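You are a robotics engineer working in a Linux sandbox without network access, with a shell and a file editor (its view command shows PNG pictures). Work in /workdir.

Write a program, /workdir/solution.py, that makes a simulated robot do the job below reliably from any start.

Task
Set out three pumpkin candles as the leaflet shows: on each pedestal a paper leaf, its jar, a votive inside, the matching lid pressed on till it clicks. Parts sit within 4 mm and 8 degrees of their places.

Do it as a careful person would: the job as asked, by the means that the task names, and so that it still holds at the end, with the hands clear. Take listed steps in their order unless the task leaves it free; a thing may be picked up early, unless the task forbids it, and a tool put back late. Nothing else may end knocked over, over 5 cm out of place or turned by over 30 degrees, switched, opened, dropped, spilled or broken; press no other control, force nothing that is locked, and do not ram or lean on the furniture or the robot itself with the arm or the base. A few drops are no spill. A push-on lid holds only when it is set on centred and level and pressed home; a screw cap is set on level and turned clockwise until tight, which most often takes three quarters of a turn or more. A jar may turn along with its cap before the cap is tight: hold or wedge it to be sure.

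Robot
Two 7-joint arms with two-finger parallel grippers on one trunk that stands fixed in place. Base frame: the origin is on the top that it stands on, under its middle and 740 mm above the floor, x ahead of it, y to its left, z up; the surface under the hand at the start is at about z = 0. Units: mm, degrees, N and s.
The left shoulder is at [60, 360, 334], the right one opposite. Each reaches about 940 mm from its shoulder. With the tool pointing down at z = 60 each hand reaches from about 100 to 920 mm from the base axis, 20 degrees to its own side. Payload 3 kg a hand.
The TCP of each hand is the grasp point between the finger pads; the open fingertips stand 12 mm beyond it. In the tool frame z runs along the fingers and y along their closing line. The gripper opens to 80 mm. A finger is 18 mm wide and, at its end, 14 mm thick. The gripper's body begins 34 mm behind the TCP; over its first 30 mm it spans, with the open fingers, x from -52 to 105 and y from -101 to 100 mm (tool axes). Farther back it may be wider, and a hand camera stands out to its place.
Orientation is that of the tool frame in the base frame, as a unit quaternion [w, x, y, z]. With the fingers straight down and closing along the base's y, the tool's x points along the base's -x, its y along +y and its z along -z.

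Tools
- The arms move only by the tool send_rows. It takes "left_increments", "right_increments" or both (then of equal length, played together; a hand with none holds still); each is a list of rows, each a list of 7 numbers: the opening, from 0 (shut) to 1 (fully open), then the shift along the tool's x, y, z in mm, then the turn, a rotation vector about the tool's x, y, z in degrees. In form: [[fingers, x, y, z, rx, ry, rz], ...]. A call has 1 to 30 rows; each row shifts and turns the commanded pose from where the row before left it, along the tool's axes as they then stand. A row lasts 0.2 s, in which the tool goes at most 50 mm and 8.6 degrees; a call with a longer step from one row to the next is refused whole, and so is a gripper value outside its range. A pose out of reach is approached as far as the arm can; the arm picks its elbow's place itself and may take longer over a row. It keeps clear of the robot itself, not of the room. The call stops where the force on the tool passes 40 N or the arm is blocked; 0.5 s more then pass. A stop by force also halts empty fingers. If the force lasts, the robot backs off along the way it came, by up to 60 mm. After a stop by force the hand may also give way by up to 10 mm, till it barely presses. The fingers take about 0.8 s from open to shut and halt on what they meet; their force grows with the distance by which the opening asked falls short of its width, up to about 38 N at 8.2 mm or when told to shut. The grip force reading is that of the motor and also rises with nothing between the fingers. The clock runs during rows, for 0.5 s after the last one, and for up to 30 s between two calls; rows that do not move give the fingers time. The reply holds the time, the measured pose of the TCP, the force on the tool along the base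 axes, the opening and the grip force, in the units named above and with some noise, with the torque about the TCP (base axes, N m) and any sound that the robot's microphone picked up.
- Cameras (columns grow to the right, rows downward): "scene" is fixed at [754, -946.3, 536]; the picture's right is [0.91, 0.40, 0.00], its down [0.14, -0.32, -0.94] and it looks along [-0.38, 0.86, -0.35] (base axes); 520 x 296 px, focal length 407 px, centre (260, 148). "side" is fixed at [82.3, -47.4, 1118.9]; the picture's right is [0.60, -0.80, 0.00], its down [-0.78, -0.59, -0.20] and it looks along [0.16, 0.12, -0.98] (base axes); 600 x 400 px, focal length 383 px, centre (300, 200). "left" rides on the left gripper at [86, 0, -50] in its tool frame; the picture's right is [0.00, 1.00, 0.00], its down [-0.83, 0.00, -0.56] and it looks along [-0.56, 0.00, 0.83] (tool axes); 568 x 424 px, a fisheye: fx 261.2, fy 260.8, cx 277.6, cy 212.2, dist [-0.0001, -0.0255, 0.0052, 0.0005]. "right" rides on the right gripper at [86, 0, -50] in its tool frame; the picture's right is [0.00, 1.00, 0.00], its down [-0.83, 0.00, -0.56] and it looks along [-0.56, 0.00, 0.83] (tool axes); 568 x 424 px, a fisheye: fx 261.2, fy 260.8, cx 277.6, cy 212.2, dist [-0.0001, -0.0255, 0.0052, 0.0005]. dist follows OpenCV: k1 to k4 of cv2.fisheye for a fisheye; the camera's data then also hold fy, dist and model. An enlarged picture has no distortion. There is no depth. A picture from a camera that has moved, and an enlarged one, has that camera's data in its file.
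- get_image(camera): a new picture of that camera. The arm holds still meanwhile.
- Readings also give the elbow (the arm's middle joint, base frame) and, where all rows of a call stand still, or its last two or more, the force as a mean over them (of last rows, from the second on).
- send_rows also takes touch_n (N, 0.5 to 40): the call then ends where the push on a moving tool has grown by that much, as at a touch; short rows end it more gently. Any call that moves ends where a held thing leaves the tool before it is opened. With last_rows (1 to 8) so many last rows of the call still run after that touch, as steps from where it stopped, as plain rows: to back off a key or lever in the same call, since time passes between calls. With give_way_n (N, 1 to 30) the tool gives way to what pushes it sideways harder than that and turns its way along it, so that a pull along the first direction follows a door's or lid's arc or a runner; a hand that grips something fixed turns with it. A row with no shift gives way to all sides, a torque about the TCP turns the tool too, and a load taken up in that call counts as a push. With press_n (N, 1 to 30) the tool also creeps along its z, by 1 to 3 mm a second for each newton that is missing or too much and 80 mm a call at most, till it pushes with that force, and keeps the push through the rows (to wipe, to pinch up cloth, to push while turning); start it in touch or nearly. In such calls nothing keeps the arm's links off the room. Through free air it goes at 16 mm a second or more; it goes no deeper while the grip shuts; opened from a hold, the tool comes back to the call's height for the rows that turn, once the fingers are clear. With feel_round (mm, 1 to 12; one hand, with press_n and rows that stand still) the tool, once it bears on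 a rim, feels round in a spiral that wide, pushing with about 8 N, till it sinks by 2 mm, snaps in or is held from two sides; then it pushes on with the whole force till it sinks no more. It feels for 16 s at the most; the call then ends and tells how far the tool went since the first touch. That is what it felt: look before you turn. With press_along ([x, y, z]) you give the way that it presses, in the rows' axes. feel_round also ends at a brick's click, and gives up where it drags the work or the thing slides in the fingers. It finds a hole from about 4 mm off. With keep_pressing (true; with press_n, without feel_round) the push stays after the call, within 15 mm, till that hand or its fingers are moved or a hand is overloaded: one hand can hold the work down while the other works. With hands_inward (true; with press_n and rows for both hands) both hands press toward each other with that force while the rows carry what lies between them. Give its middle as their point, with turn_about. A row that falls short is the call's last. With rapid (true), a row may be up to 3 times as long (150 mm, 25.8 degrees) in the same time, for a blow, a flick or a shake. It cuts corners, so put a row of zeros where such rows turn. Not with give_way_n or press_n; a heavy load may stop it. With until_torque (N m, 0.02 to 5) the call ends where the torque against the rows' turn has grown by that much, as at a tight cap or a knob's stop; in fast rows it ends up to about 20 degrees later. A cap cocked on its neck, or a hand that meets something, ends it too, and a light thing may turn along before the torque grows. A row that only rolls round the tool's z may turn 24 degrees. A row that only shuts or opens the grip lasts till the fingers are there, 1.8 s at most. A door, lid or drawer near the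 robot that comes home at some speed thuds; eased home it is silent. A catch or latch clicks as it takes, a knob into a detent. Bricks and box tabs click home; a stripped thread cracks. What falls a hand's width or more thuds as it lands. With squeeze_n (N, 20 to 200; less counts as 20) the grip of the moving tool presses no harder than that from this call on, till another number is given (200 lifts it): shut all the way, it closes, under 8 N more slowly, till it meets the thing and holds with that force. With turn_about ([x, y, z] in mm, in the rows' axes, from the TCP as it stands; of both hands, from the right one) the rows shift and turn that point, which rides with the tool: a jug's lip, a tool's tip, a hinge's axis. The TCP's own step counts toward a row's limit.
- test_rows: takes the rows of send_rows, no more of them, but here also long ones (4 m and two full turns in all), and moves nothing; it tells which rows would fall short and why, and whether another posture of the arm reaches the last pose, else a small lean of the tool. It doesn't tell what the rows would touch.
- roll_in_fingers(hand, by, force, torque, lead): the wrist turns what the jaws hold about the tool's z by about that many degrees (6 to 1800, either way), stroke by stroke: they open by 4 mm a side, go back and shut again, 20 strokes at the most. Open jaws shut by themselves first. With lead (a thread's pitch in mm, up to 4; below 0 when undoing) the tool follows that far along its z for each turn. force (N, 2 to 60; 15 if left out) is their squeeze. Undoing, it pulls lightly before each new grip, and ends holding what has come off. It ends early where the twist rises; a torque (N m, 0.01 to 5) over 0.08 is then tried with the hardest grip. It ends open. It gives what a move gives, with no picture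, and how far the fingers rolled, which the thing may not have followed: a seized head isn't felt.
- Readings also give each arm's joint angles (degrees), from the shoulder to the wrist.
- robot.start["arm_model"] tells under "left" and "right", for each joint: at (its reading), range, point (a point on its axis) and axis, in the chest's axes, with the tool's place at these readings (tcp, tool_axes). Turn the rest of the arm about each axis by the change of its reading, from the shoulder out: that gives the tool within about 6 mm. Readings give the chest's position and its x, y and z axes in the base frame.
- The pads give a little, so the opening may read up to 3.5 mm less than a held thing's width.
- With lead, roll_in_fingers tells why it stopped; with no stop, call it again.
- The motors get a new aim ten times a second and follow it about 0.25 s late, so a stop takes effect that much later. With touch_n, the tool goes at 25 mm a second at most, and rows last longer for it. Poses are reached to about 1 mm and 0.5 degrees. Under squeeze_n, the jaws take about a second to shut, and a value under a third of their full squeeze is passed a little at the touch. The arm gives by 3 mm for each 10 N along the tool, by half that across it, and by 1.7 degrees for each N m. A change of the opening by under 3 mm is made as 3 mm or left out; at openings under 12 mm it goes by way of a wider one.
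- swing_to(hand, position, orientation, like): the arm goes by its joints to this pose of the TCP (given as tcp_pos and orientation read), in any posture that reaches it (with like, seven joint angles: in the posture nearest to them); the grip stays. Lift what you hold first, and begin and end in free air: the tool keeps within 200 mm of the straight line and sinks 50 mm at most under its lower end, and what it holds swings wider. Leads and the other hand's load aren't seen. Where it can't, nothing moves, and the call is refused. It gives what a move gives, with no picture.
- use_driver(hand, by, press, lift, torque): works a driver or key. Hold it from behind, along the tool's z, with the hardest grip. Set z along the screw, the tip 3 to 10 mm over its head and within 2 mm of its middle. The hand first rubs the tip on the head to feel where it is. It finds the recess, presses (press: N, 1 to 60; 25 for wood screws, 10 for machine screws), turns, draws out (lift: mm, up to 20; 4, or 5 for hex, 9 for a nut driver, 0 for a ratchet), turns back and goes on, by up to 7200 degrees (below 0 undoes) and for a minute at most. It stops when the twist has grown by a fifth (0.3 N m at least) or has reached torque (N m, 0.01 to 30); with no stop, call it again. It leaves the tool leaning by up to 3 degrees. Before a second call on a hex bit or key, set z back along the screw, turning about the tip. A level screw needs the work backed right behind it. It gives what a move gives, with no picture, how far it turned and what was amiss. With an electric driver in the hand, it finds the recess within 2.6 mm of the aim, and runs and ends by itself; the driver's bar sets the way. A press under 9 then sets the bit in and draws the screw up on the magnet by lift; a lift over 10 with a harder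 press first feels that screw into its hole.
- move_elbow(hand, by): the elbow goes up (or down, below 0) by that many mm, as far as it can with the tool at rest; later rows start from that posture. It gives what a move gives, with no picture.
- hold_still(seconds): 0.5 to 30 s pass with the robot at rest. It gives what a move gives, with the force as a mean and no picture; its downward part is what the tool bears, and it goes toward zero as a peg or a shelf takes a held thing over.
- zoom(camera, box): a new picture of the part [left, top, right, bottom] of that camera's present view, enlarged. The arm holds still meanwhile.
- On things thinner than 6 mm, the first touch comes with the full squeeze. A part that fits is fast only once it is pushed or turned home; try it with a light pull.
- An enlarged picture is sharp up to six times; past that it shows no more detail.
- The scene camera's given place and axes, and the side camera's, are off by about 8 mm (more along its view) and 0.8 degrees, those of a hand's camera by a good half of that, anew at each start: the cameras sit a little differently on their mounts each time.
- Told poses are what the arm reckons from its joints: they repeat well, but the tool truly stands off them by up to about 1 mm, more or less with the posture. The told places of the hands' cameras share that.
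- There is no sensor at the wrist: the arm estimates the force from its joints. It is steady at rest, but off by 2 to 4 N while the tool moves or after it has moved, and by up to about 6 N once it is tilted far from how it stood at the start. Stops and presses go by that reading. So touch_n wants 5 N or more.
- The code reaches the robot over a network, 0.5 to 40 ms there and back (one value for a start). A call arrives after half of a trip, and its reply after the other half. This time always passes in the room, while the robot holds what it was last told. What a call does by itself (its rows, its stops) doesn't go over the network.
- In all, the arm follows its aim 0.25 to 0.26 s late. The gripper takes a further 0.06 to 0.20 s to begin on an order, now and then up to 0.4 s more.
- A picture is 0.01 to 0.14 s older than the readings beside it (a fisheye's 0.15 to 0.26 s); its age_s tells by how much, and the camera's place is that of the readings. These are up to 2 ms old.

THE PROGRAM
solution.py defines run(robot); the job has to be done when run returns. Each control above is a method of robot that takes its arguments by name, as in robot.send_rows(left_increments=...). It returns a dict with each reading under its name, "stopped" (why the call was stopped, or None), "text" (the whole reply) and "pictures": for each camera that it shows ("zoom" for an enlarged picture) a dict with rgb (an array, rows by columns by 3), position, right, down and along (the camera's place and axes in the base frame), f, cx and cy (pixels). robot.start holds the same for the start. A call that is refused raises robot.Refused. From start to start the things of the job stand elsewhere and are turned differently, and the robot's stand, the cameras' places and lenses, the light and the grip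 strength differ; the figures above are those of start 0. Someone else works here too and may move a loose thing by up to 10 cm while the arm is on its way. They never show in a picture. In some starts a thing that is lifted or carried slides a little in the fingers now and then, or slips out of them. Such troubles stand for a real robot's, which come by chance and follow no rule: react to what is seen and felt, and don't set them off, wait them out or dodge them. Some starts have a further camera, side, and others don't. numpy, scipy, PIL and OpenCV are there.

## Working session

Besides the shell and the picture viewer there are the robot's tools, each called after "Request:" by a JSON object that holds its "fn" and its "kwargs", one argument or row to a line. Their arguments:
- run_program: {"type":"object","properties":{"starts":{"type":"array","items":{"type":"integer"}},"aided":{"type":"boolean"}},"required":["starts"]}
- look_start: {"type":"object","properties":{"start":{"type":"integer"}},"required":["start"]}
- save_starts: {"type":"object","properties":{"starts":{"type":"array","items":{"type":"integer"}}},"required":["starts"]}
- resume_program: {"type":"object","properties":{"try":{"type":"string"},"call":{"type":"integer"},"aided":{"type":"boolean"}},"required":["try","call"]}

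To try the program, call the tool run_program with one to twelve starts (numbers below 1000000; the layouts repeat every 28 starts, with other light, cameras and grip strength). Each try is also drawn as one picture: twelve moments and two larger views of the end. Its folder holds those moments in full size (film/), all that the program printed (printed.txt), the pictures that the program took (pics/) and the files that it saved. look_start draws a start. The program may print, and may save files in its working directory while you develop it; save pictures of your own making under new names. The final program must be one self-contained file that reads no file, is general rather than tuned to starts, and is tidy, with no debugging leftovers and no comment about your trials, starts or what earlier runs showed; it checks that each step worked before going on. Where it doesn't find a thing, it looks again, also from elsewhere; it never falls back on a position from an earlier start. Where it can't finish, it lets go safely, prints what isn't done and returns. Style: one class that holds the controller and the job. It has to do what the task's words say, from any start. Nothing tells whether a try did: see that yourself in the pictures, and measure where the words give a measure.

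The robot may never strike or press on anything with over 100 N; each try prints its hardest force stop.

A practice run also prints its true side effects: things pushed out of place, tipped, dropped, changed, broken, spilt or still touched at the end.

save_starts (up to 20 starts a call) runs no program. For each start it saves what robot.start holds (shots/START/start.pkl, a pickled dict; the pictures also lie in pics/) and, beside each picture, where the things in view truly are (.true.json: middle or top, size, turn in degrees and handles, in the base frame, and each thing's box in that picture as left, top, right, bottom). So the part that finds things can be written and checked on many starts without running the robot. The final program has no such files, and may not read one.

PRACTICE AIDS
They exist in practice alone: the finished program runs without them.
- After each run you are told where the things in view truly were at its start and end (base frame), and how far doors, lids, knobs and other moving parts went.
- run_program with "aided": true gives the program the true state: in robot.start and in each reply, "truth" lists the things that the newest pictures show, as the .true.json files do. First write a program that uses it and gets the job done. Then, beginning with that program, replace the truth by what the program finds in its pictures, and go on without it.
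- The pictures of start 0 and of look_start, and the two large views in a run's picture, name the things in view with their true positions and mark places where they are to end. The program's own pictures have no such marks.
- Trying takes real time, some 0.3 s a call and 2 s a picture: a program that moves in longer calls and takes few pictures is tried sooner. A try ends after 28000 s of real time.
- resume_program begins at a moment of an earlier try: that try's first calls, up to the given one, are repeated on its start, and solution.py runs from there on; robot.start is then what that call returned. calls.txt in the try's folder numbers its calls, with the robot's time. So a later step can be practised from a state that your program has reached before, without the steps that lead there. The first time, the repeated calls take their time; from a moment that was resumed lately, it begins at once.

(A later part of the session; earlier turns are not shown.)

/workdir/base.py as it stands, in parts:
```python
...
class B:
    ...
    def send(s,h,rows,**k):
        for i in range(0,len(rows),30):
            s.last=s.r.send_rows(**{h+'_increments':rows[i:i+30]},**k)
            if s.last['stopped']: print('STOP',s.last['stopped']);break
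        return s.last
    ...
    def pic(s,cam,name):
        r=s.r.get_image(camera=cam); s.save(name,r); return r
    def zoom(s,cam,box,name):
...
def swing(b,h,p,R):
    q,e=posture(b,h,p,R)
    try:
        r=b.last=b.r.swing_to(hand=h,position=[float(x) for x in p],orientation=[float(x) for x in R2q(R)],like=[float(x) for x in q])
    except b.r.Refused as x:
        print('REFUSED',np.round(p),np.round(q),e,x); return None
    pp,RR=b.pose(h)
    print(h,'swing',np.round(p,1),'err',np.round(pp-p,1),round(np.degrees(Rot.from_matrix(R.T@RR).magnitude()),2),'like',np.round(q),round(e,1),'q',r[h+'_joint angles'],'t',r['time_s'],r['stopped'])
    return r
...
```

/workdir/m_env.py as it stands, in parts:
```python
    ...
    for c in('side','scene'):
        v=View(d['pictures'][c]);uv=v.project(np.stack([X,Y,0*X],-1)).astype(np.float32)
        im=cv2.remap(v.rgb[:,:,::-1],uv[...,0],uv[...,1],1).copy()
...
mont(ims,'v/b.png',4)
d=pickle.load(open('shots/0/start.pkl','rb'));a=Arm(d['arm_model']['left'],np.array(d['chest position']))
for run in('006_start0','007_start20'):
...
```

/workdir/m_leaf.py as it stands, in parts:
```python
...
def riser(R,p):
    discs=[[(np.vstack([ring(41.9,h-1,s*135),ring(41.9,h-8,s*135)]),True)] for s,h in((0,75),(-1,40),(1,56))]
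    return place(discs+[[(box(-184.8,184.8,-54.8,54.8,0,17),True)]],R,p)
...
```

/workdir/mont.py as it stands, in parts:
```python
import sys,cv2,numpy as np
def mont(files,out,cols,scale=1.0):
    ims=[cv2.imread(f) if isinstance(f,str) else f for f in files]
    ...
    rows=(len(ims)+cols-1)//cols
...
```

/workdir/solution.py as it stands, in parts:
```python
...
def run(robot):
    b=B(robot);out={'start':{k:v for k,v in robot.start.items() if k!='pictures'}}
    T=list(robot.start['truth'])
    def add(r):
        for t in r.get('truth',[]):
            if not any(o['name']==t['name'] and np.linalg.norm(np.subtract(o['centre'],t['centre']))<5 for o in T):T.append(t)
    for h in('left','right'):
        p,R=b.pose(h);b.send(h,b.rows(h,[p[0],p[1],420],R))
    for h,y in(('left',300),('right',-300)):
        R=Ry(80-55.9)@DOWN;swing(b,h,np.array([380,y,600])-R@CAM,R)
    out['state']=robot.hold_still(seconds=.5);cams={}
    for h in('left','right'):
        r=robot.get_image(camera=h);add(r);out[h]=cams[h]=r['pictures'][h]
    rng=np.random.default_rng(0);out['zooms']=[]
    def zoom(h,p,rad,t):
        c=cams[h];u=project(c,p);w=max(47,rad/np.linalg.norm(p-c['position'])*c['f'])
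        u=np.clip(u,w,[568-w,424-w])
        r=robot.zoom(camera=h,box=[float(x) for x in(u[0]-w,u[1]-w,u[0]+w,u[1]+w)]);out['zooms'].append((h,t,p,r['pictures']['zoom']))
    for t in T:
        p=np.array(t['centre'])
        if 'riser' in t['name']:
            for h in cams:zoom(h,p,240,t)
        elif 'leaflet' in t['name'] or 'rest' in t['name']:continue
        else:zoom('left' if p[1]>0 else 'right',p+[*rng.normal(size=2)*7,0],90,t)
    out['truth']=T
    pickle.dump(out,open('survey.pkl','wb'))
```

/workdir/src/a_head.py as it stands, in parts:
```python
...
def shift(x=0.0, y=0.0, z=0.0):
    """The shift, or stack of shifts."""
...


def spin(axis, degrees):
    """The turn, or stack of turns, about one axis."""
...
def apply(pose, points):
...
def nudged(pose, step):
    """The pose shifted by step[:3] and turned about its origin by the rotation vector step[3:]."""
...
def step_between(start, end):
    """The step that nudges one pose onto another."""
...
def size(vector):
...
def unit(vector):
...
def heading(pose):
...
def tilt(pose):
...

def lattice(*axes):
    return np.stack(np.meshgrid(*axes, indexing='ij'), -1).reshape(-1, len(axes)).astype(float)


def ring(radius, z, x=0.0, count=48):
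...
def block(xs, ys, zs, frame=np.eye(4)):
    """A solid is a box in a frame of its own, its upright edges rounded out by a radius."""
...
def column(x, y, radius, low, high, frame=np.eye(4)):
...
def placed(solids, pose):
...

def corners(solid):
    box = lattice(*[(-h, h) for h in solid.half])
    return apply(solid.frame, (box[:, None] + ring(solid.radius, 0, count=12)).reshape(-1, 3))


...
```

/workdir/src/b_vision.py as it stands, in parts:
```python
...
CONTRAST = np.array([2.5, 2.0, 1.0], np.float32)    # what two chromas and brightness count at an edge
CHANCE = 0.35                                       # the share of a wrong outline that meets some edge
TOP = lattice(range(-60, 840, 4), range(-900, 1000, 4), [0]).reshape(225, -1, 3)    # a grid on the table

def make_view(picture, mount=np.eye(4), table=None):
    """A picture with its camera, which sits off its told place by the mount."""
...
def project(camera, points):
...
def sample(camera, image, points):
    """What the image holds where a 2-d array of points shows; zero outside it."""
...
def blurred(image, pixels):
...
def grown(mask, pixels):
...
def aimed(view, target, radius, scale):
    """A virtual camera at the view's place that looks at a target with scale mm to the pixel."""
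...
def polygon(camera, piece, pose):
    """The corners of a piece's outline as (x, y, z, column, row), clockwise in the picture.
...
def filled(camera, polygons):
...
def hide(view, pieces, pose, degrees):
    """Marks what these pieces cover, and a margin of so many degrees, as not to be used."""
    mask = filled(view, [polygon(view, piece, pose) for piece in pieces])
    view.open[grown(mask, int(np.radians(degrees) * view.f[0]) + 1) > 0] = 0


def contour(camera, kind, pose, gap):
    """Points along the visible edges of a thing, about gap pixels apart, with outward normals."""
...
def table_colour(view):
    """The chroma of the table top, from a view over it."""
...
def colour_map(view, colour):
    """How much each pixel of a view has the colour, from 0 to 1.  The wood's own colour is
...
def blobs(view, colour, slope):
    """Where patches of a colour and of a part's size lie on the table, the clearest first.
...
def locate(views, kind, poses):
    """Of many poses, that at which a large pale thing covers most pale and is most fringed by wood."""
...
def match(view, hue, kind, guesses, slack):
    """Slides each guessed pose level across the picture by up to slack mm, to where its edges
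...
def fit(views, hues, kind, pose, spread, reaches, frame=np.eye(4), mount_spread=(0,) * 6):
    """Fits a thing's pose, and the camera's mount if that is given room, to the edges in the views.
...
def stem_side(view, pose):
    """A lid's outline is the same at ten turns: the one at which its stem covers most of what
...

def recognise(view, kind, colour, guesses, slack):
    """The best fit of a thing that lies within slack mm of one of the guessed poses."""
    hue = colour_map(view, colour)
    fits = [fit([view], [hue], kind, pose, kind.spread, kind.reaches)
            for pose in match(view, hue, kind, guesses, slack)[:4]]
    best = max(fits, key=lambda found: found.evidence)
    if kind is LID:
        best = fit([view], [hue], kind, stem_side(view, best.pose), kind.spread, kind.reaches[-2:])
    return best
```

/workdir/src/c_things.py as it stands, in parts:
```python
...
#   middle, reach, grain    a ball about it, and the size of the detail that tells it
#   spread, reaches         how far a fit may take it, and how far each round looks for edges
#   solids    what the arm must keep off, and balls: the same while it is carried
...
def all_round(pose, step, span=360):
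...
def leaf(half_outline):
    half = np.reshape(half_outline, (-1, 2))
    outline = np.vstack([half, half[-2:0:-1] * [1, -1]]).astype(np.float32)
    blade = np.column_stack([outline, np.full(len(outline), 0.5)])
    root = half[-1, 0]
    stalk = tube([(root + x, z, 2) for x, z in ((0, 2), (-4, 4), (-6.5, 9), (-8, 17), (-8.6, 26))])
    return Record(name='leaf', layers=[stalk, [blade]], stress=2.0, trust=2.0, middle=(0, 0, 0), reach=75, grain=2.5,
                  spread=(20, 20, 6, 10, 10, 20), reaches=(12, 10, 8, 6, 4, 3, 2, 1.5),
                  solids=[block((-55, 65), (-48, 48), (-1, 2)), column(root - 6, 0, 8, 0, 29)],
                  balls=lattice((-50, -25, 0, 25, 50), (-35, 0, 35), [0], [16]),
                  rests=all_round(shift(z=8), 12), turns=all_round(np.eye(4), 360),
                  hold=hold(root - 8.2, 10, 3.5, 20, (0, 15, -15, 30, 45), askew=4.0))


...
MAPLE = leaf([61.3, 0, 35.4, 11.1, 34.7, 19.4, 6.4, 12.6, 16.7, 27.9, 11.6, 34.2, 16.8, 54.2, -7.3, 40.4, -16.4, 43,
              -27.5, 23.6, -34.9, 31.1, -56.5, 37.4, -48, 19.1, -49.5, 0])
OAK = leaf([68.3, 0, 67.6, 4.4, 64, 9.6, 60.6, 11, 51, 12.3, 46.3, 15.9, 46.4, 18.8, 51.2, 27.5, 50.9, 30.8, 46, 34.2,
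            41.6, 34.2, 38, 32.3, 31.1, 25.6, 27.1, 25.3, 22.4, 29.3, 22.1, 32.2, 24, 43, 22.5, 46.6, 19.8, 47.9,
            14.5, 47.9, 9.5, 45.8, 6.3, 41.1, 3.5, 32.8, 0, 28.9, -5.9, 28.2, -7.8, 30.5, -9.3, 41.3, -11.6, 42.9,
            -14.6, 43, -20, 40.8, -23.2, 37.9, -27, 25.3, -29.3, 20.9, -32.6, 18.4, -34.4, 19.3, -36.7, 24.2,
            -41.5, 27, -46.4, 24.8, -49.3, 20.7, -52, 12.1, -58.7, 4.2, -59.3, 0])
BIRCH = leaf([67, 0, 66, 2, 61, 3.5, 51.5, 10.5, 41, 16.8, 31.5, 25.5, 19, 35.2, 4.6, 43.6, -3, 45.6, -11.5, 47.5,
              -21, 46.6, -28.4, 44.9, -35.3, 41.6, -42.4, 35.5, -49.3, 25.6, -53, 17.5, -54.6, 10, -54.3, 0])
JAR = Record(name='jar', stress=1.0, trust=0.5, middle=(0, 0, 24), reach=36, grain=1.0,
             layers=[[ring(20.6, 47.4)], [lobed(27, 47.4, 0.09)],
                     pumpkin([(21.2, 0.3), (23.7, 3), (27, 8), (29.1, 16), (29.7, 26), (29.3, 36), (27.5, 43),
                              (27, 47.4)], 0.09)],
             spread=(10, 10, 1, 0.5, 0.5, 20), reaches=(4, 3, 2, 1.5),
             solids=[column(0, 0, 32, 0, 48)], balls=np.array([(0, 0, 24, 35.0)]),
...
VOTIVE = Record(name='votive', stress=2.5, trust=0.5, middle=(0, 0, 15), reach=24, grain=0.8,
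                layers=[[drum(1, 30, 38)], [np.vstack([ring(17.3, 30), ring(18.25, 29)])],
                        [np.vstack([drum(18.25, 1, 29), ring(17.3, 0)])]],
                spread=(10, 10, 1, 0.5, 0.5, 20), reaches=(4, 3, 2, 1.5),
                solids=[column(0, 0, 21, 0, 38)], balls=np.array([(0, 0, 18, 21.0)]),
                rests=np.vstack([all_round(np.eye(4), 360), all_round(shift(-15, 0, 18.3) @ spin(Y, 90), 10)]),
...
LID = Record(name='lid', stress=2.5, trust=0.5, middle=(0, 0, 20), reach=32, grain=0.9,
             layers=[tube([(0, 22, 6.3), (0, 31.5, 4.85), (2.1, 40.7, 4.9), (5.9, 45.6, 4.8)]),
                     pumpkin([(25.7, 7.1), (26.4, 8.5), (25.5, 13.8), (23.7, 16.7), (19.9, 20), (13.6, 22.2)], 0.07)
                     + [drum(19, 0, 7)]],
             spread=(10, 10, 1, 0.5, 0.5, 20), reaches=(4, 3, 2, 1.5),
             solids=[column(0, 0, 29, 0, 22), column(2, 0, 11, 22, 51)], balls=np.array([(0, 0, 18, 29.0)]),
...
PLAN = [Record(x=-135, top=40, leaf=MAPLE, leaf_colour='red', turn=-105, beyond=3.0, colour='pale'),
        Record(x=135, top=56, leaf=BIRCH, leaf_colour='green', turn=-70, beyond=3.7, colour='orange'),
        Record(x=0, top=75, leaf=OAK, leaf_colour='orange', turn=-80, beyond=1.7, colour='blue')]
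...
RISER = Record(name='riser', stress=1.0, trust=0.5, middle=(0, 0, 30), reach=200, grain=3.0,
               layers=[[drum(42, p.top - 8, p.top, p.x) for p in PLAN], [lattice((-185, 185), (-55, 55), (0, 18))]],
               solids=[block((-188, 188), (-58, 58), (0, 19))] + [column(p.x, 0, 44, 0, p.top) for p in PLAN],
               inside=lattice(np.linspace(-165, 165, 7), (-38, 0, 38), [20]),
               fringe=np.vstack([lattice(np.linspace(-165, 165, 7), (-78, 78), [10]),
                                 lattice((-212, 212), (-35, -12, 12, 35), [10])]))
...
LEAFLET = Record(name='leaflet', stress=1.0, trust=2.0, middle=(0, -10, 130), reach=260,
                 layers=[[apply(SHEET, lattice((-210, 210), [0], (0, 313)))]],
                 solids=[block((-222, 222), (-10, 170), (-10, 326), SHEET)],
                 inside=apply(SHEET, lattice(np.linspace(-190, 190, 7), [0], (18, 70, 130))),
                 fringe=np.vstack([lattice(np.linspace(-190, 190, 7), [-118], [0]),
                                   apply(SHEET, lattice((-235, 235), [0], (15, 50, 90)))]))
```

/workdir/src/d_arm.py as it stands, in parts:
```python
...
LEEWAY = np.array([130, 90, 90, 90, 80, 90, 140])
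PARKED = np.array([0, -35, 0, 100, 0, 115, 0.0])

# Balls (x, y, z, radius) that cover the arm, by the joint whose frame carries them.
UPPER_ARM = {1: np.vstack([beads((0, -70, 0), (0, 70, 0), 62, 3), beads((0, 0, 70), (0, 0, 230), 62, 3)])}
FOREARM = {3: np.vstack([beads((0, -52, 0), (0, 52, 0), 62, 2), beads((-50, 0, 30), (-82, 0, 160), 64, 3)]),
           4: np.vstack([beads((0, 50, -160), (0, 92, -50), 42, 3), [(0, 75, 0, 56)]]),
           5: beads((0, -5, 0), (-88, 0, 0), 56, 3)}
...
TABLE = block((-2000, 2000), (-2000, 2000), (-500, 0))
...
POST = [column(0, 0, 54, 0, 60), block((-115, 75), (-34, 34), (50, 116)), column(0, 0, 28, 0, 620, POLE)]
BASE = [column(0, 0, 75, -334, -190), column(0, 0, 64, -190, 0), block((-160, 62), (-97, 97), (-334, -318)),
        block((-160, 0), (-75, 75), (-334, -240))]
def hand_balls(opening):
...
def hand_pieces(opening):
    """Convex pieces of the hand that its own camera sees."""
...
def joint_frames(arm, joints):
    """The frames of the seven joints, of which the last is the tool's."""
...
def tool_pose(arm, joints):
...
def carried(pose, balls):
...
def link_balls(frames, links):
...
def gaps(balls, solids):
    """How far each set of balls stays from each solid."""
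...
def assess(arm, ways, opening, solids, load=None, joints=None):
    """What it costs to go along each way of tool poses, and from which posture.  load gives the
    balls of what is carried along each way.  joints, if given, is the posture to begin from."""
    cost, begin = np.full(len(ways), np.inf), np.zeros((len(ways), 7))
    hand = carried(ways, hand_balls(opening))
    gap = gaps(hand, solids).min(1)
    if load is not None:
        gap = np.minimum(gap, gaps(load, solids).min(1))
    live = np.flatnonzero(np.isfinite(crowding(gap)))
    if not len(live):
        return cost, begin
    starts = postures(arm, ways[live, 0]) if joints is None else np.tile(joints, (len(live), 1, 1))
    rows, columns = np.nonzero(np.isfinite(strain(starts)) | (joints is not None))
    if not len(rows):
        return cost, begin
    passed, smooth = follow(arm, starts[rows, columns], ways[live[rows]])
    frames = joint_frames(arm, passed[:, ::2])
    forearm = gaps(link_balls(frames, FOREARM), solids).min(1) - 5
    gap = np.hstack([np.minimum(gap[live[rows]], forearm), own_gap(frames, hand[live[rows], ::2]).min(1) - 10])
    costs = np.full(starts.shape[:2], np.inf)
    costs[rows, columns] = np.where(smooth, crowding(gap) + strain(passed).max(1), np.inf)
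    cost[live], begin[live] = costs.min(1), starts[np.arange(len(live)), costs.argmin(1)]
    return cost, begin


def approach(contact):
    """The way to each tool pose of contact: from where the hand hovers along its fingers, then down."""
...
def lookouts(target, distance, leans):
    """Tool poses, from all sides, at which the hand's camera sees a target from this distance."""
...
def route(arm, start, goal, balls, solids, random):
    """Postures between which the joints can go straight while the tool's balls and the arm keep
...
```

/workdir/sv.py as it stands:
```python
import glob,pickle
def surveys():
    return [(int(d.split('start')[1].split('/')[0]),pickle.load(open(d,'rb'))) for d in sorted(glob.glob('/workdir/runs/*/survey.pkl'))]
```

```bash
cd /workdir && python - <<'E'
s=open('src/a_head.py').read()
s=s.replace('''def corners(solid):
    box = lattice(*[(-h, h) for h in solid.half])
    return apply(solid.frame, (box[:, None] + ring(solid.radius, 0, count=12)).reshape(-1, 3))
''','''def bulk(solid):
    """Points whose hull is the solid."""
    box = lattice(*[np.unique(np.linspace(-h, h, 7)) for h in solid.half])
    return apply(solid.frame, (box[:, None] + np.unique(ring(solid.radius, 0, count=16), axis=0)).reshape(-1, 3))
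''')
s=s.replace('''def lattice(*axes):''','''def nearest(poses, pose):
    """Of some poses, the one that is turned least from this."""
    return poses[size(step_between(poses, pose)[:, 3:]).argmin()]


def lattice(*axes):''')
open('src/a_head.py','w').write(s)
s=open('src/b_vision.py').read()
s=s.replace('''    mask = filled(view, [polygon(view, piece, pose) for piece in pieces])
''','''    ahead = [piece[unit(apply(inv(view.pose) @ pose, piece))[:, 2] > 0.15] for piece in pieces]
    mask = filled(view, [polygon(view, piece, pose) for piece in ahead if len(piece) > 2])
''')
s=s.replace('''def recognise(view, kind, colour, guesses, slack):
    """The best fit of a thing that lies within slack mm of one of the guessed poses."""
    hue = colour_map(view, colour)
    fits = [fit([view], [hue], kind, pose, kind.spread, kind.reaches)
            for pose in match(view, hue, kind, guesses, slack)[:4]]
    best = max(fits, key=lambda found: found.evidence)
    if kind is LID:
        best = fit([view], [hue], kind, stem_side(view, best.pose), kind.spread, kind.reaches[-2:])
    return best
''','''def recognise(view, kind, colour, guesses, slack, level=False):
    """The best fit of a thing that lies within slack mm of one of the guessed poses.  A leaf is
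    held to the guess's height and slope only if it is known to be level."""
    def refine(pose):
        standing = level or (kind.name != 'leaf' and tilt(pose) < 5)
        return fit([view], [hue], kind, pose, STANDING if standing else LOOSE, kind.reaches)

    hue = colour_map(view, colour)
    best = max(map(refine, match(view, hue, kind, guesses, slack)[:4]), key=lambda found: found.evidence)
    return refine(stem_side(view, best.pose)) if kind is LID else best


def table_edge(view):
    """The y at which the table ends on the left."""
    wood = sample(view, colour_map(view, 'wood'), TOP[55:180]).mean(0)
    return TOP[0, np.argmax(np.cumsum(wood - 0.3)), 1]


def unevenness(view):
    """For the grid on the table, the strongest edge that shows near each point."""
    pixels = blurred(sample(view, view.pixels, TOP) * CONTRAST, 1)
    strength = np.hypot(*(size(cv2.Sobel(pixels, -1, *order, scale=1 / 8)) for order in ((1, 0), (0, 1))))
    return grown(strength, 16)
''')
s=s.replace('''TOP = lattice''','''STANDING, LOOSE = (10, 10, 0.3, 0.3, 0.3, 20), (20, 20, 6, 10, 10, 20)    # how far a fit may take a thing
TOP = lattice''')
open('src/b_vision.py','w').write(s)
s=open('src/c_things.py').read()
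s=s.replace("spread=(20, 20, 6, 10, 10, 20), reaches=(12, 10, 8, 6, 4, 3, 2, 1.5)","reaches=(12, 10, 8, 6, 4, 3, 2, 1.5, 1)").replace("spread=(10, 10, 1, 0.5, 0.5, 20), reaches=(4, 3, 2, 1.5)","reaches=(4, 3, 2, 1.5, 1)")
s=s.replace("#   spread, reaches         how far a fit may take it, and how far each round looks for edges","#   reaches   how far each round of a fit looks for its edges")
open('src/c_things.py','w').write(s)
s=open('src/d_arm.py').read()
s=s.replace('''    if load is not None:
        gap = np.minimum(gap, gaps(load, solids).min(1))
''','''    if load is not None:
        passing = gaps(load, solids)
        gap = np.minimum(gap, passing[:, :3].min(1) + np.maximum(8 - passing[:, -1], 0))
''')
s=s.replace('''    """What it costs to go along each way of tool poses, and from which posture.  load gives the
    balls of what is carried along each way.  joints, if given, is the posture to begin from."""''','''    """What it costs to go along each way of tool poses, and from which posture.  load gives the
    balls of what is carried along each way; they may stay as near to things as they are at its
    end.  joints, if given, is the posture to begin from."""''')
s=s.replace('''PARKED = np.array([0, -35, 0, 100, 0, 115, 0.0])
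''','''PARKED = np.array([0, -35, 0, 100, 0, 115, 0.0])
SURVEYING = np.array([4, -14, 3, 104, 4, 114, 7.0])
''')
open('src/d_arm.py','w').write(s)
E
cat > src/e_job.py <<'E'
# ---------------------------------------------------------------- the controller and the job

class CandleSetter:
    """Finds the parts with the hands' cameras and moves them one by one, checking each step.
    One arm works at a time while the other is parked.  A step that goes wrong raises RuntimeError;
    the job then goes on from what is known to be done."""

    TRIES = 10                       # for each part
    NEAR_ENOUGH = (2.2, 4.5)         # mm and degrees by which a part may be seen to miss its place

    def __init__(self, robot):
        self.robot, self.state = robot, robot.start
        self.random = np.random.default_rng(0)
        self.clicked, self.at_rest = False, False
        chest = shift(*robot.start['chest position'])
        chest[:3, :3] = np.transpose(robot.start['chest axes'])
        self.arms = [Record(name=name, sign=sign, lens=make_view(robot.start['pictures'][name]),
                            shoulder=chest @ shift(*robot.start['arm_model'][name]['point'][1]),
                            mount=np.eye(4), table=None, opening=80, load=None, grip=None)
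                     for name, sign in (('left', -1), ('right', 1))]
        for arm in self.arms:
            arm.eye = inv(self.tool(arm)) @ arm.lens.told
        self.active = self.arms[0]
        self.wall, self.uneven = 560.0, None
        self.riser = Record(kind=RISER, colour='pale', pose=None, seen=None)
        self.leaflet = Record(kind=LEAFLET, colour='pale', pose=None)
        stacks = [[(p.leaf, p.leaf_colour), (JAR, p.colour), (VOTIVE, 'pale'), (LID, p.colour)] for p in PLAN]
        self.parts = [Record(kind=stack[level][0], colour=stack[level][1], pedestal=pedestal, level=level,
                             pose=None, seen=None, done=False, tries=0, shunned=[])
                      for level in range(4) for pedestal, stack in zip(PLAN, stacks)]

    # ---- readings and moves

    def call(self, control, **arguments):
        try:
            reply = getattr(self.robot, control)(**arguments)
        except self.robot.Refused as refusal:
            raise RuntimeError(f'{control} was refused: {refusal}') from refusal
        self.clicked |= 'snap' in str(reply.get('heard'))
        if control in ('send_rows', 'swing_to', 'hold_still'):
            self.state, self.at_rest = reply, control == 'hold_still'
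        return reply

    def tool(self, arm):
        pose = shift(*self.state[f'{arm.name}_tcp_pos'])
        pose[:3, :3] = Rotation.from_quat(self.state[f'{arm.name}_orientation'], scalar_first=True).as_matrix()
        return pose

    def joints(self, arm):
        return np.array(self.state[f'{arm.name}_joint angles'])

    def width(self, arm):
        return self.state[f'{arm.name}_gripper_width']

    def other(self, arm):
        return self.arms[arm is self.arms[0]]

    def rows(self, arm, poses, stride):
        """Rows that take the tool straight to each pose in turn."""
        rows, tool = [], self.tool(arm)
        for pose in poses:
            step = step_between(tool, pose)
            count = int(max(size(step[:3]) / stride, size(step[3:]) / 5)) + 1
            for k in range(count):
                axes = nudged(tool, step * k / count)[:3, :3]
                rows.append([arm.opening / 80, *(step.reshape(2, 3) @ axes / count).ravel().tolist()])
            tool = pose
        return {f'{arm.name}_increments': rows}

    def glide(self, arm, poses, stride=20, **options):
        """Goes straight through the poses.  Tells whether something stopped the tool."""
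        stopped = self.call('send_rows', **self.rows(arm, poses, stride), **options)['stopped']
        self.check_load(arm)
        return bool(stopped)

    def set_fingers(self, arm, opening, **options):
        arm.opening = opening
        self.call('send_rows', **{f'{arm.name}_increments': [[opening / 80] + [0] * 6]}, **options)

    def check_load(self, arm):
        part = arm.load
        if part and self.width(arm) < 0.55 * part.kind.hold.width:
            part.seen, arm.load = self.tool(arm) @ inv(arm.grip), None
            raise RuntimeError('it slipped out of the fingers')

    def swing(self, arm, posture):
        """Takes the arm to a posture by a route that keeps clear of everything."""
        if np.abs(self.joints(arm) - posture).max() < 1:
            return
        balls = hand_balls(self.width(arm))
        if arm.load:
            balls = np.vstack([balls, carried(inv(arm.grip), arm.load.kind.balls)])
        unseen = 290 if self.leaflet.pose is None else 170 if self.riser.pose is None else 50
        solids = self.solids(arm, self.joints(self.other(arm))) + placed([TABLE], shift(z=unseen))
        stations = route(arm, self.joints(arm), posture, balls, solids, self.random)
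        for start, end in zip(stations, stations[1:]):
            for joints in np.linspace(start, end, int(np.abs(end - start)[:6].max() / 50) + 2)[1:]:
                pose = tool_pose(arm, joints)
                turn = Rotation.from_matrix(pose[:3, :3]).as_quat(scalar_first=True)
                reply = self.call('swing_to', hand=arm.name, position=pose[:3, 3].tolist(),
                                  orientation=turn.tolist(), like=joints.tolist())
                self.check_load(arm)
                if reply['stopped']:
                    raise RuntimeError(f'the arm was stopped: {reply["stopped"]}')

    def park(self, arm):
        if size(step_between(self.tool(arm), tool_pose(arm, PARKED))) > 10:
            self.swing(arm, PARKED)

    def travel(self, arm, posture):
        self.park(self.other(arm))
        self.active = arm
        self.swing(arm, posture)

    # ---- the room

    def things(self):
        return [thing for thing in [self.riser, self.leaflet] + self.parts if thing.pose is not None]

    def structure(self):
        return POST + [solid for arm in self.arms for solid in placed(BASE, arm.shoulder)]

    def solids(self, arm, others_joints=PARKED, without=None):
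        """All that the arm has to keep off."""
        frames = joint_frames(self.other(arm), others_joints)
        balls = np.vstack([link_balls(frames, {**UPPER_ARM, **FOREARM}),
                           carried(frames[-1], np.array([(0, 0, -70, 112.0)]))])
        return ([TABLE, block((-2000, 2000), (self.wall, 2000), (-500, 2000))] + self.structure()
                + [column(x, y, radius, z - radius, z + radius) for x, y, z, radius in balls]
                + [solid for thing in self.things() if thing is not without
                   for solid in placed(thing.kind.solids, thing.pose)])

    def stack(self, part):
        return [other for other in self.parts if other.pedestal is part.pedestal]

    def goals(self, part):
        """The poses, all alike, in which a part is in its place."""
        place = part.pedestal
        goal = self.riser.pose @ shift(place.x, 0, place.top)
        if part.level == 0:
            goal = goal @ spin(Z, place.turn) @ shift(place.beyond)
        elif part.kind is JAR:
            goal = goal @ shift(z=1)
        else:
            goal[:2, 3] = self.stack(part)[1].pose[:2, 3]
            goal = goal @ shift(z=7 if part.kind is VOTIVE else 42)
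        return goal @ part.kind.turns

    def miss(self, part):
        """By how many mm and degrees a part is off its place."""
        step = step_between(nearest(self.goals(part), part.pose), part.pose)
        return size(step[:3]), tilt(part.pose) if part.kind is VOTIVE else size(step[3:])

    # ---- looking

    def view(self, arm, target=None, radius=0):
        """A picture from the hand's camera, enlarged to a radius about the target if that fits in."""
        if not self.at_rest:
            self.call('hold_still', seconds=0.5)
        tool, lens, picture = self.tool(arm), arm.lens, None
        if target is not None:
            lens.pose = tool @ arm.eye
            half = max(47, lens.f[0] * np.arctan2(radius, size(target - lens.pose[:3, 3])))
            if half < 150:
                u, v = np.clip(project(lens, target), half, np.array(lens.shape[::-1]) - half).tolist()
                box = [u - half, v - half, u + half, v + half]
                picture = self.call('zoom', camera=arm.name, box=[float(edge) for edge in box])['pictures']['zoom']
        if picture is None:
            picture = self.call('get_image', camera=arm.name)['pictures'][arm.name]
        view = make_view(picture, arm.mount, arm.table)
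        if arm.table is None:
            view.table = arm.table = table_colour(view)
        hide(view, hand_pieces(self.width(arm)), tool, 0.8)
        hide(view, [bulk(solid) for solid in self.structure()], np.eye(4), 0.3)
        return view

    def hide_thing(self, view, thing, pose):
        large = thing.kind in (RISER, LEAFLET)
        pieces = [bulk(solid) for solid in thing.kind.solids] if large else sum(thing.kind.layers, [])
        hide(view, pieces, pose, 0.6)

    def view_of(self, arm, thing, pose, slack):
        """A picture of a thing that is expected at a pose, with what is in front of it left out."""
        middle = apply(pose, [thing.kind.middle])[0]
        view = self.view(arm, middle, thing.kind.reach * 1.15 + slack)
        if arm.load and arm.load is not thing:
            self.hide_thing(view, arm.load, self.tool(arm) @ inv(arm.grip))
        for other in self.things():
            higher = other.pose[2, 3] - pose[2, 3]
            nearer = size(view.pose[:3, 3] - middle) - size(view.pose[:3, 3] - apply(other.pose, [other.kind.middle])[0])
            if other is thing or higher < -20 or (higher < 20 and nearer < 0):
                continue
            if other.kind is JAR and size(other.pose[:3, 3] - pose[:3, 3]) < 15:
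                view.open *= filled(view, [polygon(view, ring(20, 47.4), other.pose)])
            else:
                self.hide_thing(view, other, other.pose)
        return view

    def find_at(self, arm, part, pose, slack, level=False):
        """The pose of a part that is expected near this one, or None if it is not there."""
        middle = shift(*apply(pose, [part.kind.middle])[0])
        guesses = middle @ spin(Z, np.array([0, -12, 12])) @ inv(middle) @ pose
        found = recognise(self.view_of(arm, part, pose, slack), part.kind, part.colour, guesses, slack, level)
        if found.quality < 0.42 or found.shown < 0.2:
            return None
        return nearest(found.pose @ part.kind.turns, pose)

    def scan(self, arm, slope):
        """Looks for all missing parts from where the arm stands."""
        wide = self.view(arm)
        for thing in self.things():
            self.hide_thing(wide, thing, thing.pose)
        for colour in ('red', 'green', 'blue', 'orange', 'pale'):
            alike = [part for part in self.parts if part.colour == colour]
            kinds = {id(part.kind): part.kind for part in alike}.values()
            for spot in blobs(wide, colour, slope)[:10]:
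                missing = [part for part in alike if part.pose is None]
                if not missing or sample(wide, wide.open, spot[None, None]) < 0.5:
                    continue
                close = self.view(arm, spot, 100)
                found = max((recognise(close, kind, colour, shift(*spot[:2]) @ kind.rests, 26) for kind in kinds),
                            key=lambda result: result.evidence)
                part = next((part for part in missing if part.kind is found.kind), None)
                if part and found.quality > 0.45 and found.shown > 0.5:
                    part.pose = part.seen = found.pose
                    self.hide_thing(wide, part, part.pose)

    def go_and_see(self, arms, poses, extra=0):
        """Takes one of the arms to the easiest of these tool poses, and returns that arm."""
        choices = []
        for arm in arms:
            cost, begin = assess(arm, poses[:, None], self.width(arm), self.solids(arm) + placed([TABLE], shift(z=70)))
            cost += extra + size(begin - self.joints(arm)) / 150 + (arm is not self.active)
            choices.append((cost.min(), begin[cost.argmin()], arm))
        cost, posture, arm = min(choices, key=lambda choice: choice[0])
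        if np.isinf(cost):
            raise RuntimeError('no place to look from')
        self.travel(arm, posture)
        return arm

    def find_large(self, thing, views, poses):
        """Finds the riser or the leaflet, among these poses, in views over the table."""
        kind, hues = thing.kind, [colour_map(view, 'pale') for view in views]
        guesses = locate(views, kind, poses) @ spin(Z, np.array([0, 180] if kind is RISER else [0]))
        found = max((fit(views, hues, kind, guess, (20, 20, 0, 0, 0, 8), (24, 18, 14, 10, 8, 6)) for guess in guesses),
                    key=lambda result: result.evidence)
        if found.quality < 0.15:
            raise RuntimeError(f'the {kind.name} was not found')
        thing.pose = found.pose

    def find_fixtures(self):
        """Finds the wall, the leaflet and the riser from above, with both cameras."""
        views = []
        for arm in self.arms:
            self.travel(arm, SURVEYING)
            views.append(self.view(arm))
        self.wall = table_edge(views[0]) + 50
        self.uneven = np.where(TOP[..., 1] > 0, *map(unevenness, views))
        x, y, yaw = lattice(range(440, 800, 14), range(-500, 600, 14), range(-130, -45, 5)).T
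        self.find_large(self.leaflet, views, shift(x, y) @ spin(Z, yaw))
        for view in views:
            self.hide_thing(view, self.leaflet, self.leaflet.pose)
        x, y, yaw = lattice(range(100, 660, 16), range(-520, 620, 16), range(0, 180, 6)).T
        self.find_large(self.riser, views, shift(x, y) @ spin(Z, yaw))

    def calibrate(self, arm):
        """Measures the riser, and how the camera sits on the hand, from three unlike sides."""
        views, stood = [], []
        for distance in (320, 210, 210):
            poses = np.vstack([lookouts(apply(self.riser.pose, [(x, 0, 40)])[0], distance, (-5, 15, 30))
                               for x in (-50, 0, 50)])
            apart = [size(step_between(poses, earlier)[:, 3:]) for earlier in stood] or [0]
            self.go_and_see([arm], poses, -np.minimum(np.min(apart, 0), 130) / 30)
            stood.append(self.tool(arm))
            views.append(self.view_of(arm, self.riser, self.riser.pose, 100))
        hues = [colour_map(view, 'pale') for view in views]
        found = max((fit(views, hues, RISER, guess, (10, 10, 0.3, 0, 0, 3), (16, 12, 9, 6, 4, 3, 2, 2, 1.5),
                         mount_spread=(4, 4, 5, 0.5, 0.5, 0.5))
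                     for guess in self.riser.pose @ spin(Z, np.array([0, 180]))), key=lambda result: result.evidence)
        if found.quality < 0.35:
            raise RuntimeError('the riser was not seen clearly')
        self.riser.pose, arm.mount = found.pose, found.mount

    def survey(self):
        for arm in self.arms:
            tool = self.tool(arm)
            self.glide(arm, [shift(z=max(420 - tool[2, 3], 0)) @ tool], 40)
        self.find_fixtures()
        for arm in self.arms[::-1]:
            self.calibrate(arm)
            self.travel(arm, SURVEYING)
            self.scan(arm, 0.9)

    def seek(self, part):
        """Looks for a part that is not where it was: first where it was last seen, then from
        above the table, then from lower down all over it."""
        targets = [] if part.seen is None else [(*part.seen[:2, 3], 20)]
        if targets:
            arm = self.go_and_see(self.arms, lookouts(targets[0], 330, (10, 25, 34)))
            self.scan(arm, 1.2)
        for arm in (self.active, self.other(self.active)):
            if part.pose is None:
                self.travel(arm, SURVEYING)
                self.scan(arm, 1.6)
        if part.pose is None:
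            raise RuntimeError('it was not found')

    # ---- planning

    def release_poses(self, part, targets, grips):
        """Where the tool lets go of a part.  The fingers do not fit into a jar: they take a votive
        down until they are just above the rim."""
        tools = targets @ grips
        if part.kind is VOTIVE and targets[..., 2, 3].min() > 20:
            tips = apply(grips, [(-9, 0, 12), (9, 0, 12)])[..., 2].min(-1)
            tools = shift(z=np.maximum(44 - tips, 0)) @ tools
        return tools

    def reach(self, arm, part, contacts, grips, joints=None):
        """The cost of taking or leaving a part at each of these tool poses, and the posture to begin from."""
        ways = approach(contacts)
        load = carried(ways @ inv(grips)[..., None, :, :], part.kind.balls)
        cost, begin = assess(arm, ways, part.kind.hold.opening, self.solids(arm, without=part), load, joints)
        for other, contact in part.shunned:
            cost += 6.0 * (other is arm) * (size(step_between(contacts, contact)) < 25)
        return cost, begin

    def spots(self, part, rest):
        """Poses at open spots of the table for a part that lies as rest does, and their costs."""
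        points = lattice(range(180, 620, 40), range(-440, 480, 40), [20])
        solids = self.solids(self.active, without=part)[1:]
        room = np.min([distance(solid, points) for solid in solids], 0) - part.kind.reach
        rows, columns = ((points[:, :2] - TOP[0, 0, :2]) / 4).astype(int).T
        cost = np.where(room > 25, np.maximum(1 - room / 110, 0) * 3, np.inf) + 60 * self.uneven[rows, columns]
        cost += size(points[:, :2] - [400, 0]) / 250 + self.random.uniform(0, 0.5, len(points))
        best = [k for k in np.argsort(cost)[:16] if np.isfinite(cost[k])]
        if not best:
            raise RuntimeError('no free spot on the table')
        middle = apply(rest, [part.kind.middle])[0]
        turned = all_round(shift(*-middle[:2]) @ rest, 30)
        return (shift(*points[best, :2].T)[:, None] @ turned).reshape(-1, 4, 4), np.repeat(cost[best], len(turned))

    def plan(self, part):
        """Chooses the arm and the grip for a part.  If no good grip serves both where it lies and at
        its place, it is first set down at a spot from which one does."""
        hold, period = part.kind.hold, 360 / len(part.kind.turns)
        alike = (hold.lean[:, None] == hold.lean) & ((hold.yaw[:, None] - hold.yaw) % period == 0)
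        contacts, releases = part.pose @ hold.grips, self.release_poses(part, self.goals(part)[0], hold.grips)
        steep = np.where(np.abs(contacts[:, 2, 1]) > 0.35, np.inf, 3 * (1 + contacts[:, 2, 2]))
        choices = []
        for arm in self.arms:
            take, begin = self.reach(arm, part, contacts, hold.grips)
            leave = np.where(alike, self.reach(arm, part, releases, hold.grips)[0], np.inf).min(1)
            choices += [Record(arm=arm, grip=grip, posture=posture, take=a, leave=b, spots=None)
                        for grip, posture, a, b in zip(hold.grips, begin, take + hold.cost + steep, leave + hold.cost)]
        takers = sorted((c for c in choices if np.isfinite(c.take)), key=lambda c: c.take)
        leavers = sorted((c for c in choices if np.isfinite(c.leave)), key=lambda c: c.leave)
        if not takers or not leavers:
            raise RuntimeError('no grip reaches it and its place')
        direct = min(takers, key=lambda c: c.take + c.leave + 0.3 * (c.arm is not self.active))
        if direct.take + direct.leave < takers[0].take + leavers[0].leave + 7:
            return direct
        spots, cost = self.spots(part, np.eye(4))
        onward = np.min([c.leave + self.reach(c.arm, part, spots @ c.grip, c.grip)[0] for c in leavers[:30:6]], 0)
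        for choice in takers[:12]:
            if np.isfinite(self.reach(choice.arm, part, spots @ choice.grip, choice.grip)[0] + onward).any():
                choice.spots = spots, cost + onward
                return choice
        if np.isfinite(direct.leave):
            return direct
        takers[0].spots = self.spots(part, part.pose)
        return takers[0]

    # ---- handling

    def descend(self, arm, part, contact, grip):
        """Brings the tool to just above a pose of contact, and returns the way back up."""
        way = approach(contact)
        close = shift(z=7) @ contact
        cost, _ = self.reach(arm, part, contact[None], grip, self.joints(arm))
        verdict = self.call('test_rows', **self.rows(arm, [way[2], contact], 20))
        if np.isinf(cost[0]) or 'every row is in reach' not in verdict['text']:
            part.shunned.append((arm, contact))
            raise RuntimeError('the way down is not clear')
        if self.glide(arm, [way[2]]) or self.glide(arm, [close], touch_n=8):
            part.shunned.append((arm, contact))
            self.glide(arm, [way[2], way[0]])
            raise RuntimeError('the hand met something on its way down')
        return [way[2], way[0]]

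    def pick(self, arm, part, grip, posture):
        hold = part.kind.hold
        self.park(self.other(arm))
        self.set_fingers(arm, hold.opening)
        self.travel(arm, posture)
        expected, part.pose = part.pose, self.find_at(arm, part, part.pose, 14)
        if part.pose is None:
            raise RuntimeError('it is not where it was')
        part.seen = part.pose
        if size(step_between(expected, part.pose)) > 20:
            raise RuntimeError('it lies otherwise than it seemed')
        contact = part.pose @ grip
        way_up = self.descend(arm, part, contact, grip)
        self.glide(arm, [contact], 4, touch_n=8)
        self.set_fingers(arm, 0, squeeze_n=hold.squeeze)
        if abs(self.width(arm) - hold.width) > 2 + 0.12 * hold.width:
            part.shunned.append((arm, contact))
            self.set_fingers(arm, hold.opening)
            self.glide(arm, way_up)
            raise RuntimeError('the fingers did not close on it')
        arm.load, arm.grip, part.pose = part, inv(part.pose) @ self.tool(arm), None
        self.glide(arm, way_up)

    def measure_grip(self, arm):
        """Looks at how the load sits in the fingers."""
        part = arm.load
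        view = self.view_of(arm, part, self.tool(arm) @ inv(arm.grip), 6)
        tool, hue = self.tool(arm), colour_map(view, part.colour)
        slid = [tool @ shift(z=z) @ spin(Y, angle) @ inv(arm.grip) for z in (0, 5) for angle in (0, -10, 10)]
        found = max((fit([view], [hue], part.kind, pose, (3, 0.7, 3, 2, 5, 5), (4, 3, 2, 1.5, 1, 1), tool)
                     for pose in slid), key=lambda result: result.evidence)
        if found.quality < 0.35:
            raise RuntimeError('it is not held as it should be')
        arm.grip = inv(found.pose) @ tool

    def measure_support(self, arm, part):
        """Looks at what the part is to be set on or into."""
        if part.level < 2:
            view = self.view_of(arm, self.riser, self.riser.pose, 100)
            found = fit([view], [colour_map(view, 'pale')], RISER, self.riser.pose, (4, 4, 0, 0, 0, 1.5), (6, 4, 3, 2, 1.5))
            if found.quality < 0.3:
                raise RuntimeError('the riser is not where it was')
            self.riser.pose = found.pose
        else:
            jar = self.stack(part)[1]
            jar.pose = self.find_at(arm, jar, jar.pose, 8)
            if jar.pose is None:
                jar.done = False
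                raise RuntimeError('its jar is not where it was')

    def press(self, arm):
        """Presses a lid straight down until it clicks, feeling for the mouth if need be."""
        down = (-self.tool(arm)[2, :3]).tolist()
        still = {f'{arm.name}_increments': [[0] * 7] * 6}
        for options in ({'press_n': 18}, {'press_n': 26, 'feel_round': 3}):
            if not self.clicked:
                self.call('send_rows', **still, press_along=down, **options)

    def place(self, arm, spots=None):
        """Sets the load in its place, or down at the best of these spots with their costs."""
        part = arm.load
        targets, extra = spots or (self.goals(part), 0)
        cost, begin = self.reach(arm, part, self.release_poses(part, targets, arm.grip), arm.grip)
        best = np.argmin(cost + extra + size(begin - self.joints(arm)) / 300)
        if np.isinf(cost[best]):
            raise RuntimeError('it cannot be set down from this grip')
        self.travel(arm, begin[best])
        self.measure_grip(arm)
        target = targets[best]
        if spots is None:
            self.measure_support(arm, part)
            target = self.goals(part)[best]
        contact = self.release_poses(part, target, arm.grip)
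        self.clicked = False
        way_up = self.descend(arm, part, contact, arm.grip)
        hovers = part.kind is VOTIVE and spots is None
        self.glide(arm, [shift(z=3) @ contact], 4, touch_n=6) or self.glide(
            arm, [shift(z=0 if hovers else -5) @ contact], 2, touch_n=6)
        if part.kind is LID and spots is None:
            self.press(arm)
        arm.load, part.seen = None, target
        self.set_fingers(arm, part.kind.hold.opening)
        self.glide(arm, way_up)
        part.pose = self.find_at(arm, part, target, 8, level=tilt(target) < 5)
        if part.pose is None:
            raise RuntimeError('it is not where it was set down')
        if spots is None:
            self.judge(part)

    def judge(self, part):
        off, turned = self.miss(part)
        if part.kind is LID:
            part.done = self.clicked
        elif part.kind is VOTIVE:
            part.done = True
        else:
            part.done = off < self.NEAR_ENOUGH[0] and turned < self.NEAR_ENOUGH[1]
        if not part.done:
            raise RuntimeError(f'it sits {off:.1f} mm and {turned:.0f} degrees off its place')

    # ---- the job

    def describe(self, part):
        colour = {'pale': 'white'}.get(part.colour, part.colour)
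        if part.kind is VOTIVE:
            return 'votive for the ' + self.describe(self.stack(part)[1])
        return f'{colour} {part.kind.name}'

    def next_part(self):
        """All leaves come first, then the jars, the votives and the lids."""
        due = [part for part in self.parts if not part.done and part.tries < self.TRIES
               and all(below.done for below in self.stack(part)[:part.level])]
        return min(due, key=lambda part: (part.level, part.tries // 3), default=None)

    def advance(self, part):
        """Takes a part one move nearer to its place."""
        for arm in self.arms:
            if arm.load:
                self.place(arm, self.spots(arm.load, np.eye(4)))
        if part.pose is None:
            self.seek(part)
        choice = self.plan(part)
        self.pick(choice.arm, part, choice.grip, choice.posture)
        self.place(choice.arm, choice.spots)

    def run(self):
        self.survey()
        while part := self.next_part():
            part.tries += 1
            try:
                self.advance(part)
            except RuntimeError as setback:
                print(f'{self.describe(part)}: {setback}')
        self.park(self.active)
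        undone = [self.describe(part) for part in self.parts if not part.done]
        print('Not done: ' + ', '.join(undone) if undone else 'All three candles are set out.')


def run(robot):
    CandleSetter(robot).run()
E
cat > lib.py <<'E'
import time,sys,glob,pickle,json
SRC=''.join(open(f'/workdir/src/{n}.py').read() for n in('a_head','b_vision','c_things','d_arm','e_job'))
exec(compile(SRC,'/workdir/v/all.py','exec'));open('/workdir/v/all.py','w').write(SRC)
np.set_printoptions(suppress=True,precision=1,linewidth=200)
from mont import mont
def kind_of(n):
    col={'white':'pale','votive':'pale','grey':'pale','candle':'pale'}.get(n.split()[0],n.split()[0]);w=n.split()[-1]
    if w=='rest':return None,None
    return {'jar':JAR,'lid':LID,'candle':VOTIVE,'riser':RISER,'leaflet':LEAFLET}.get(w) or {'red':MAPLE,'orange':OAK,'green':BIRCH}[col],col
def draw(rgb,v,kind,pose,im=None,col=(0,255,0)):
    im=rgb[:,:,::-1].copy() if im is None else im;cam=aimed(v,apply(pose,[kind.middle])[0],kind.reach*1.8,kind.reach/100)
    for u in np.clip(project(v,contour(cam,kind,pose,5).points),-1e3,2e3):cv2.circle(im,(int(u[0]*16),int(u[1]*16)),14,col,-1,shift=4)
    return im
E
cat > t_fix.py <<'E'
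from lib import *
from sv import surveys
class Fake:
    Refused=KeyError
    def __init__(s,d):s.d=d;s.start={**d['start'],'pictures':{h:d[h] for h in('left','right')}}
    def hold_still(s,seconds):return s.d['state']
    def get_image(s,camera):return {'pictures':{camera:s.d[camera]}}
ims=[]
for s,d in surveys():
    c=CandleSetter(Fake(d));c.travel=lambda *a:None;t=time.time();Q=[]
    f0=fit
    try:c.find_fixtures()
    except RuntimeError as e:print(s,e);continue
    o=f'{s} t{time.time()-t:.1f} wall {c.wall}'
    for t in d['truth']:
        k,_=kind_of(t['name'])
        for th in(c.riser,c.leaflet):
            if th.kind is k:o+=f" | {k.name} {th.pose[:2,3]-t['centre'][:2]} {(heading(th.pose)-t['yaw']+180)%360-180:.1f}"
    T=[(kind_of(t['name']),t['centre']) for t in d['truth'] if kind_of(t['name'])[0] not in(None,RISER,LEAFLET)];got=set()
    for arm in c.arms:
        v=c.view(arm)
        for th in c.things():c.hide_thing(v,th,th.pose)
        im=(d[arm.name]['rgb'][:,:,::-1]*(0.4+0.6*v.open[...,None])).astype(np.uint8);o+=' '+arm.name+':'
        for col in('red','green','blue','orange','pale'):
            o+=' '
            for b in blobs(v,col,.9):
                e=[size(b[:2]-p[:2]) if kc[1]==col else 1e3 for kc,p in T];o+='+' if min(e)<22 else '~' if min(e)<45 else 'x'
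                if min(e)<22:got.add(int(np.argmin(e)))
                cv2.circle(im,tuple(project(v,b).astype(int)),3,(0,255,0) if min(e)<22 else (255,0,255),-1)
        ims.append(im)
    ims.append(cv2.resize(np.clip(c.uneven*4000,0,255).astype(np.uint8)[::-1,::-1],(568,269))[...,None].repeat(3,2))
    print(o,'missed',[(T[i][0][0].name,T[i][0][1],T[i][1]) for i in range(len(T)) if i not in got])
mont(ims[:15],'v/a.png',3)
E
python t_fix.py
```

```text
10 t1.7 wall 586.0 | riser [-1.   5.4] -0.2 | leaflet [2.  0.6] -2.0 left: + + + ++ +xxxxxxxxxx right: ~ ~ ++ ++ +++++xxxxxxxxxxx missed []
19 t1.6 wall 922.0 | riser [-5.4 -3.5] 0.3 | leaflet [-12.8  -6.7] 3.2 left: + + + +++ ++++x+xx right:   + + +x++++xxxxxxxxxx missed []
4 t1.7 wall 874.0 | riser [-1.   8.9] 0.5 | leaflet [-1.  -4.1] 0.2 left: + + ++ ++ ++++xxxxxx right:   + ++ ++++xxxxxxxxx missed []
28 t1.7 wall 874.0 | riser [4.2 0.6] 0.4 | leaflet [-4.4  1.8] 0.9 left: + + ++ +++ +++++xxxxxxxxxxx right:   ++ + ~+++xxxxxxxxxx missed []
31 t1.7 wall 882.0 | riser [-1.2  4.6] -2.6 | leaflet [-4.4  7.3] 0.9 left: + + ++ ++ +++++xxxxxxxx right:   ++ + ++++xxxxxxxxxx missed []
34 t1.7 wall 586.0 | riser [4.  0.4] -0.4 | leaflet [5.1 3.3] 0.0 left: + + + ++ +++xxxxxxxxxxx right: +  ++ +++ +++++xxxxxxxxxxxxxx missed []
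35 t1.7 wall 582.0 | riser [-2.3  0.1] -0.5 | leaflet [-4.5 -0.3] -0.3 left: + +  ++ ++xxxxxxx right:  + ++ +++ +++++xxxxxxxxxxxxxx missed []
37 t1.7 wall 922.0 | riser [ 1.8 -2.2] 0.2 | leaflet [2.2 3.8] 0.8 left: + + ++ +++x ++++xxx right:   ++ + ~+++xxxxxxxxxxx missed []
39 t1.5 wall 782.0 | riser [-5.6  3. ] 0.2 | leaflet [ 1.6 11.4] 2.9 left: + + +~ +~+ ++++xxxxxxxxxxxxxxx right: ~  ++ + +++++xxxxxxxxxx missed []
40 t1.5 wall 870.0 | riser [ 0.4 -2.3] -0.6 | leaflet [-2.3 -0.4] 0.6 left: + + ++ +++ ++++xxxxxxxxx right:   + ++ ++++xxxxxxxxxx missed []
43 t1.5 wall 922.0 | riser [-7.2 -2.2] 0.2 | leaflet [-5.3  1.8] 1.2 left: + + + +++ +++++xxxx right:   ++ + ~++xxxxxxxxxxxxx missed []
45 t1.5 wall 930.0 | riser [ 3.9 -1.3] -0.9 | leaflet [ 4.  -1.4] -0.2 left: + + ++ +++x +++++xxxxxxx right:   + + ++++xxxxxxxxxxxxxx missed []
48 t1.5 wall 866.0 | riser [-3.7 -3.9] 0.4 | leaflet [-2.  -2.5] -0.1 left: + + ++ +++ ++x+++xxxxxxx right:   ++ + ++++xxxxxxxxxx missed []
51 t1.6 wall 582.0 | riser [-14.9  -1.7] -179.9 | leaflet [-8.9  7.1] 0.1 left: ~ + + ++ +++xxxxxxxxx right:   ++ ~+ +++++xxxxxxxxxx missed [('leaf', 'red', [488.0, 239.0, 28.0])]
54 t1.6 wall 870.0 | riser [-2.9 13.3] -0.8 | leaflet [-0.9 -0.3] -0.6 left: + + ++ +++ +++++xxxxxxxxx right:   + ~+ +++++xxxxxxxx missed []
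```

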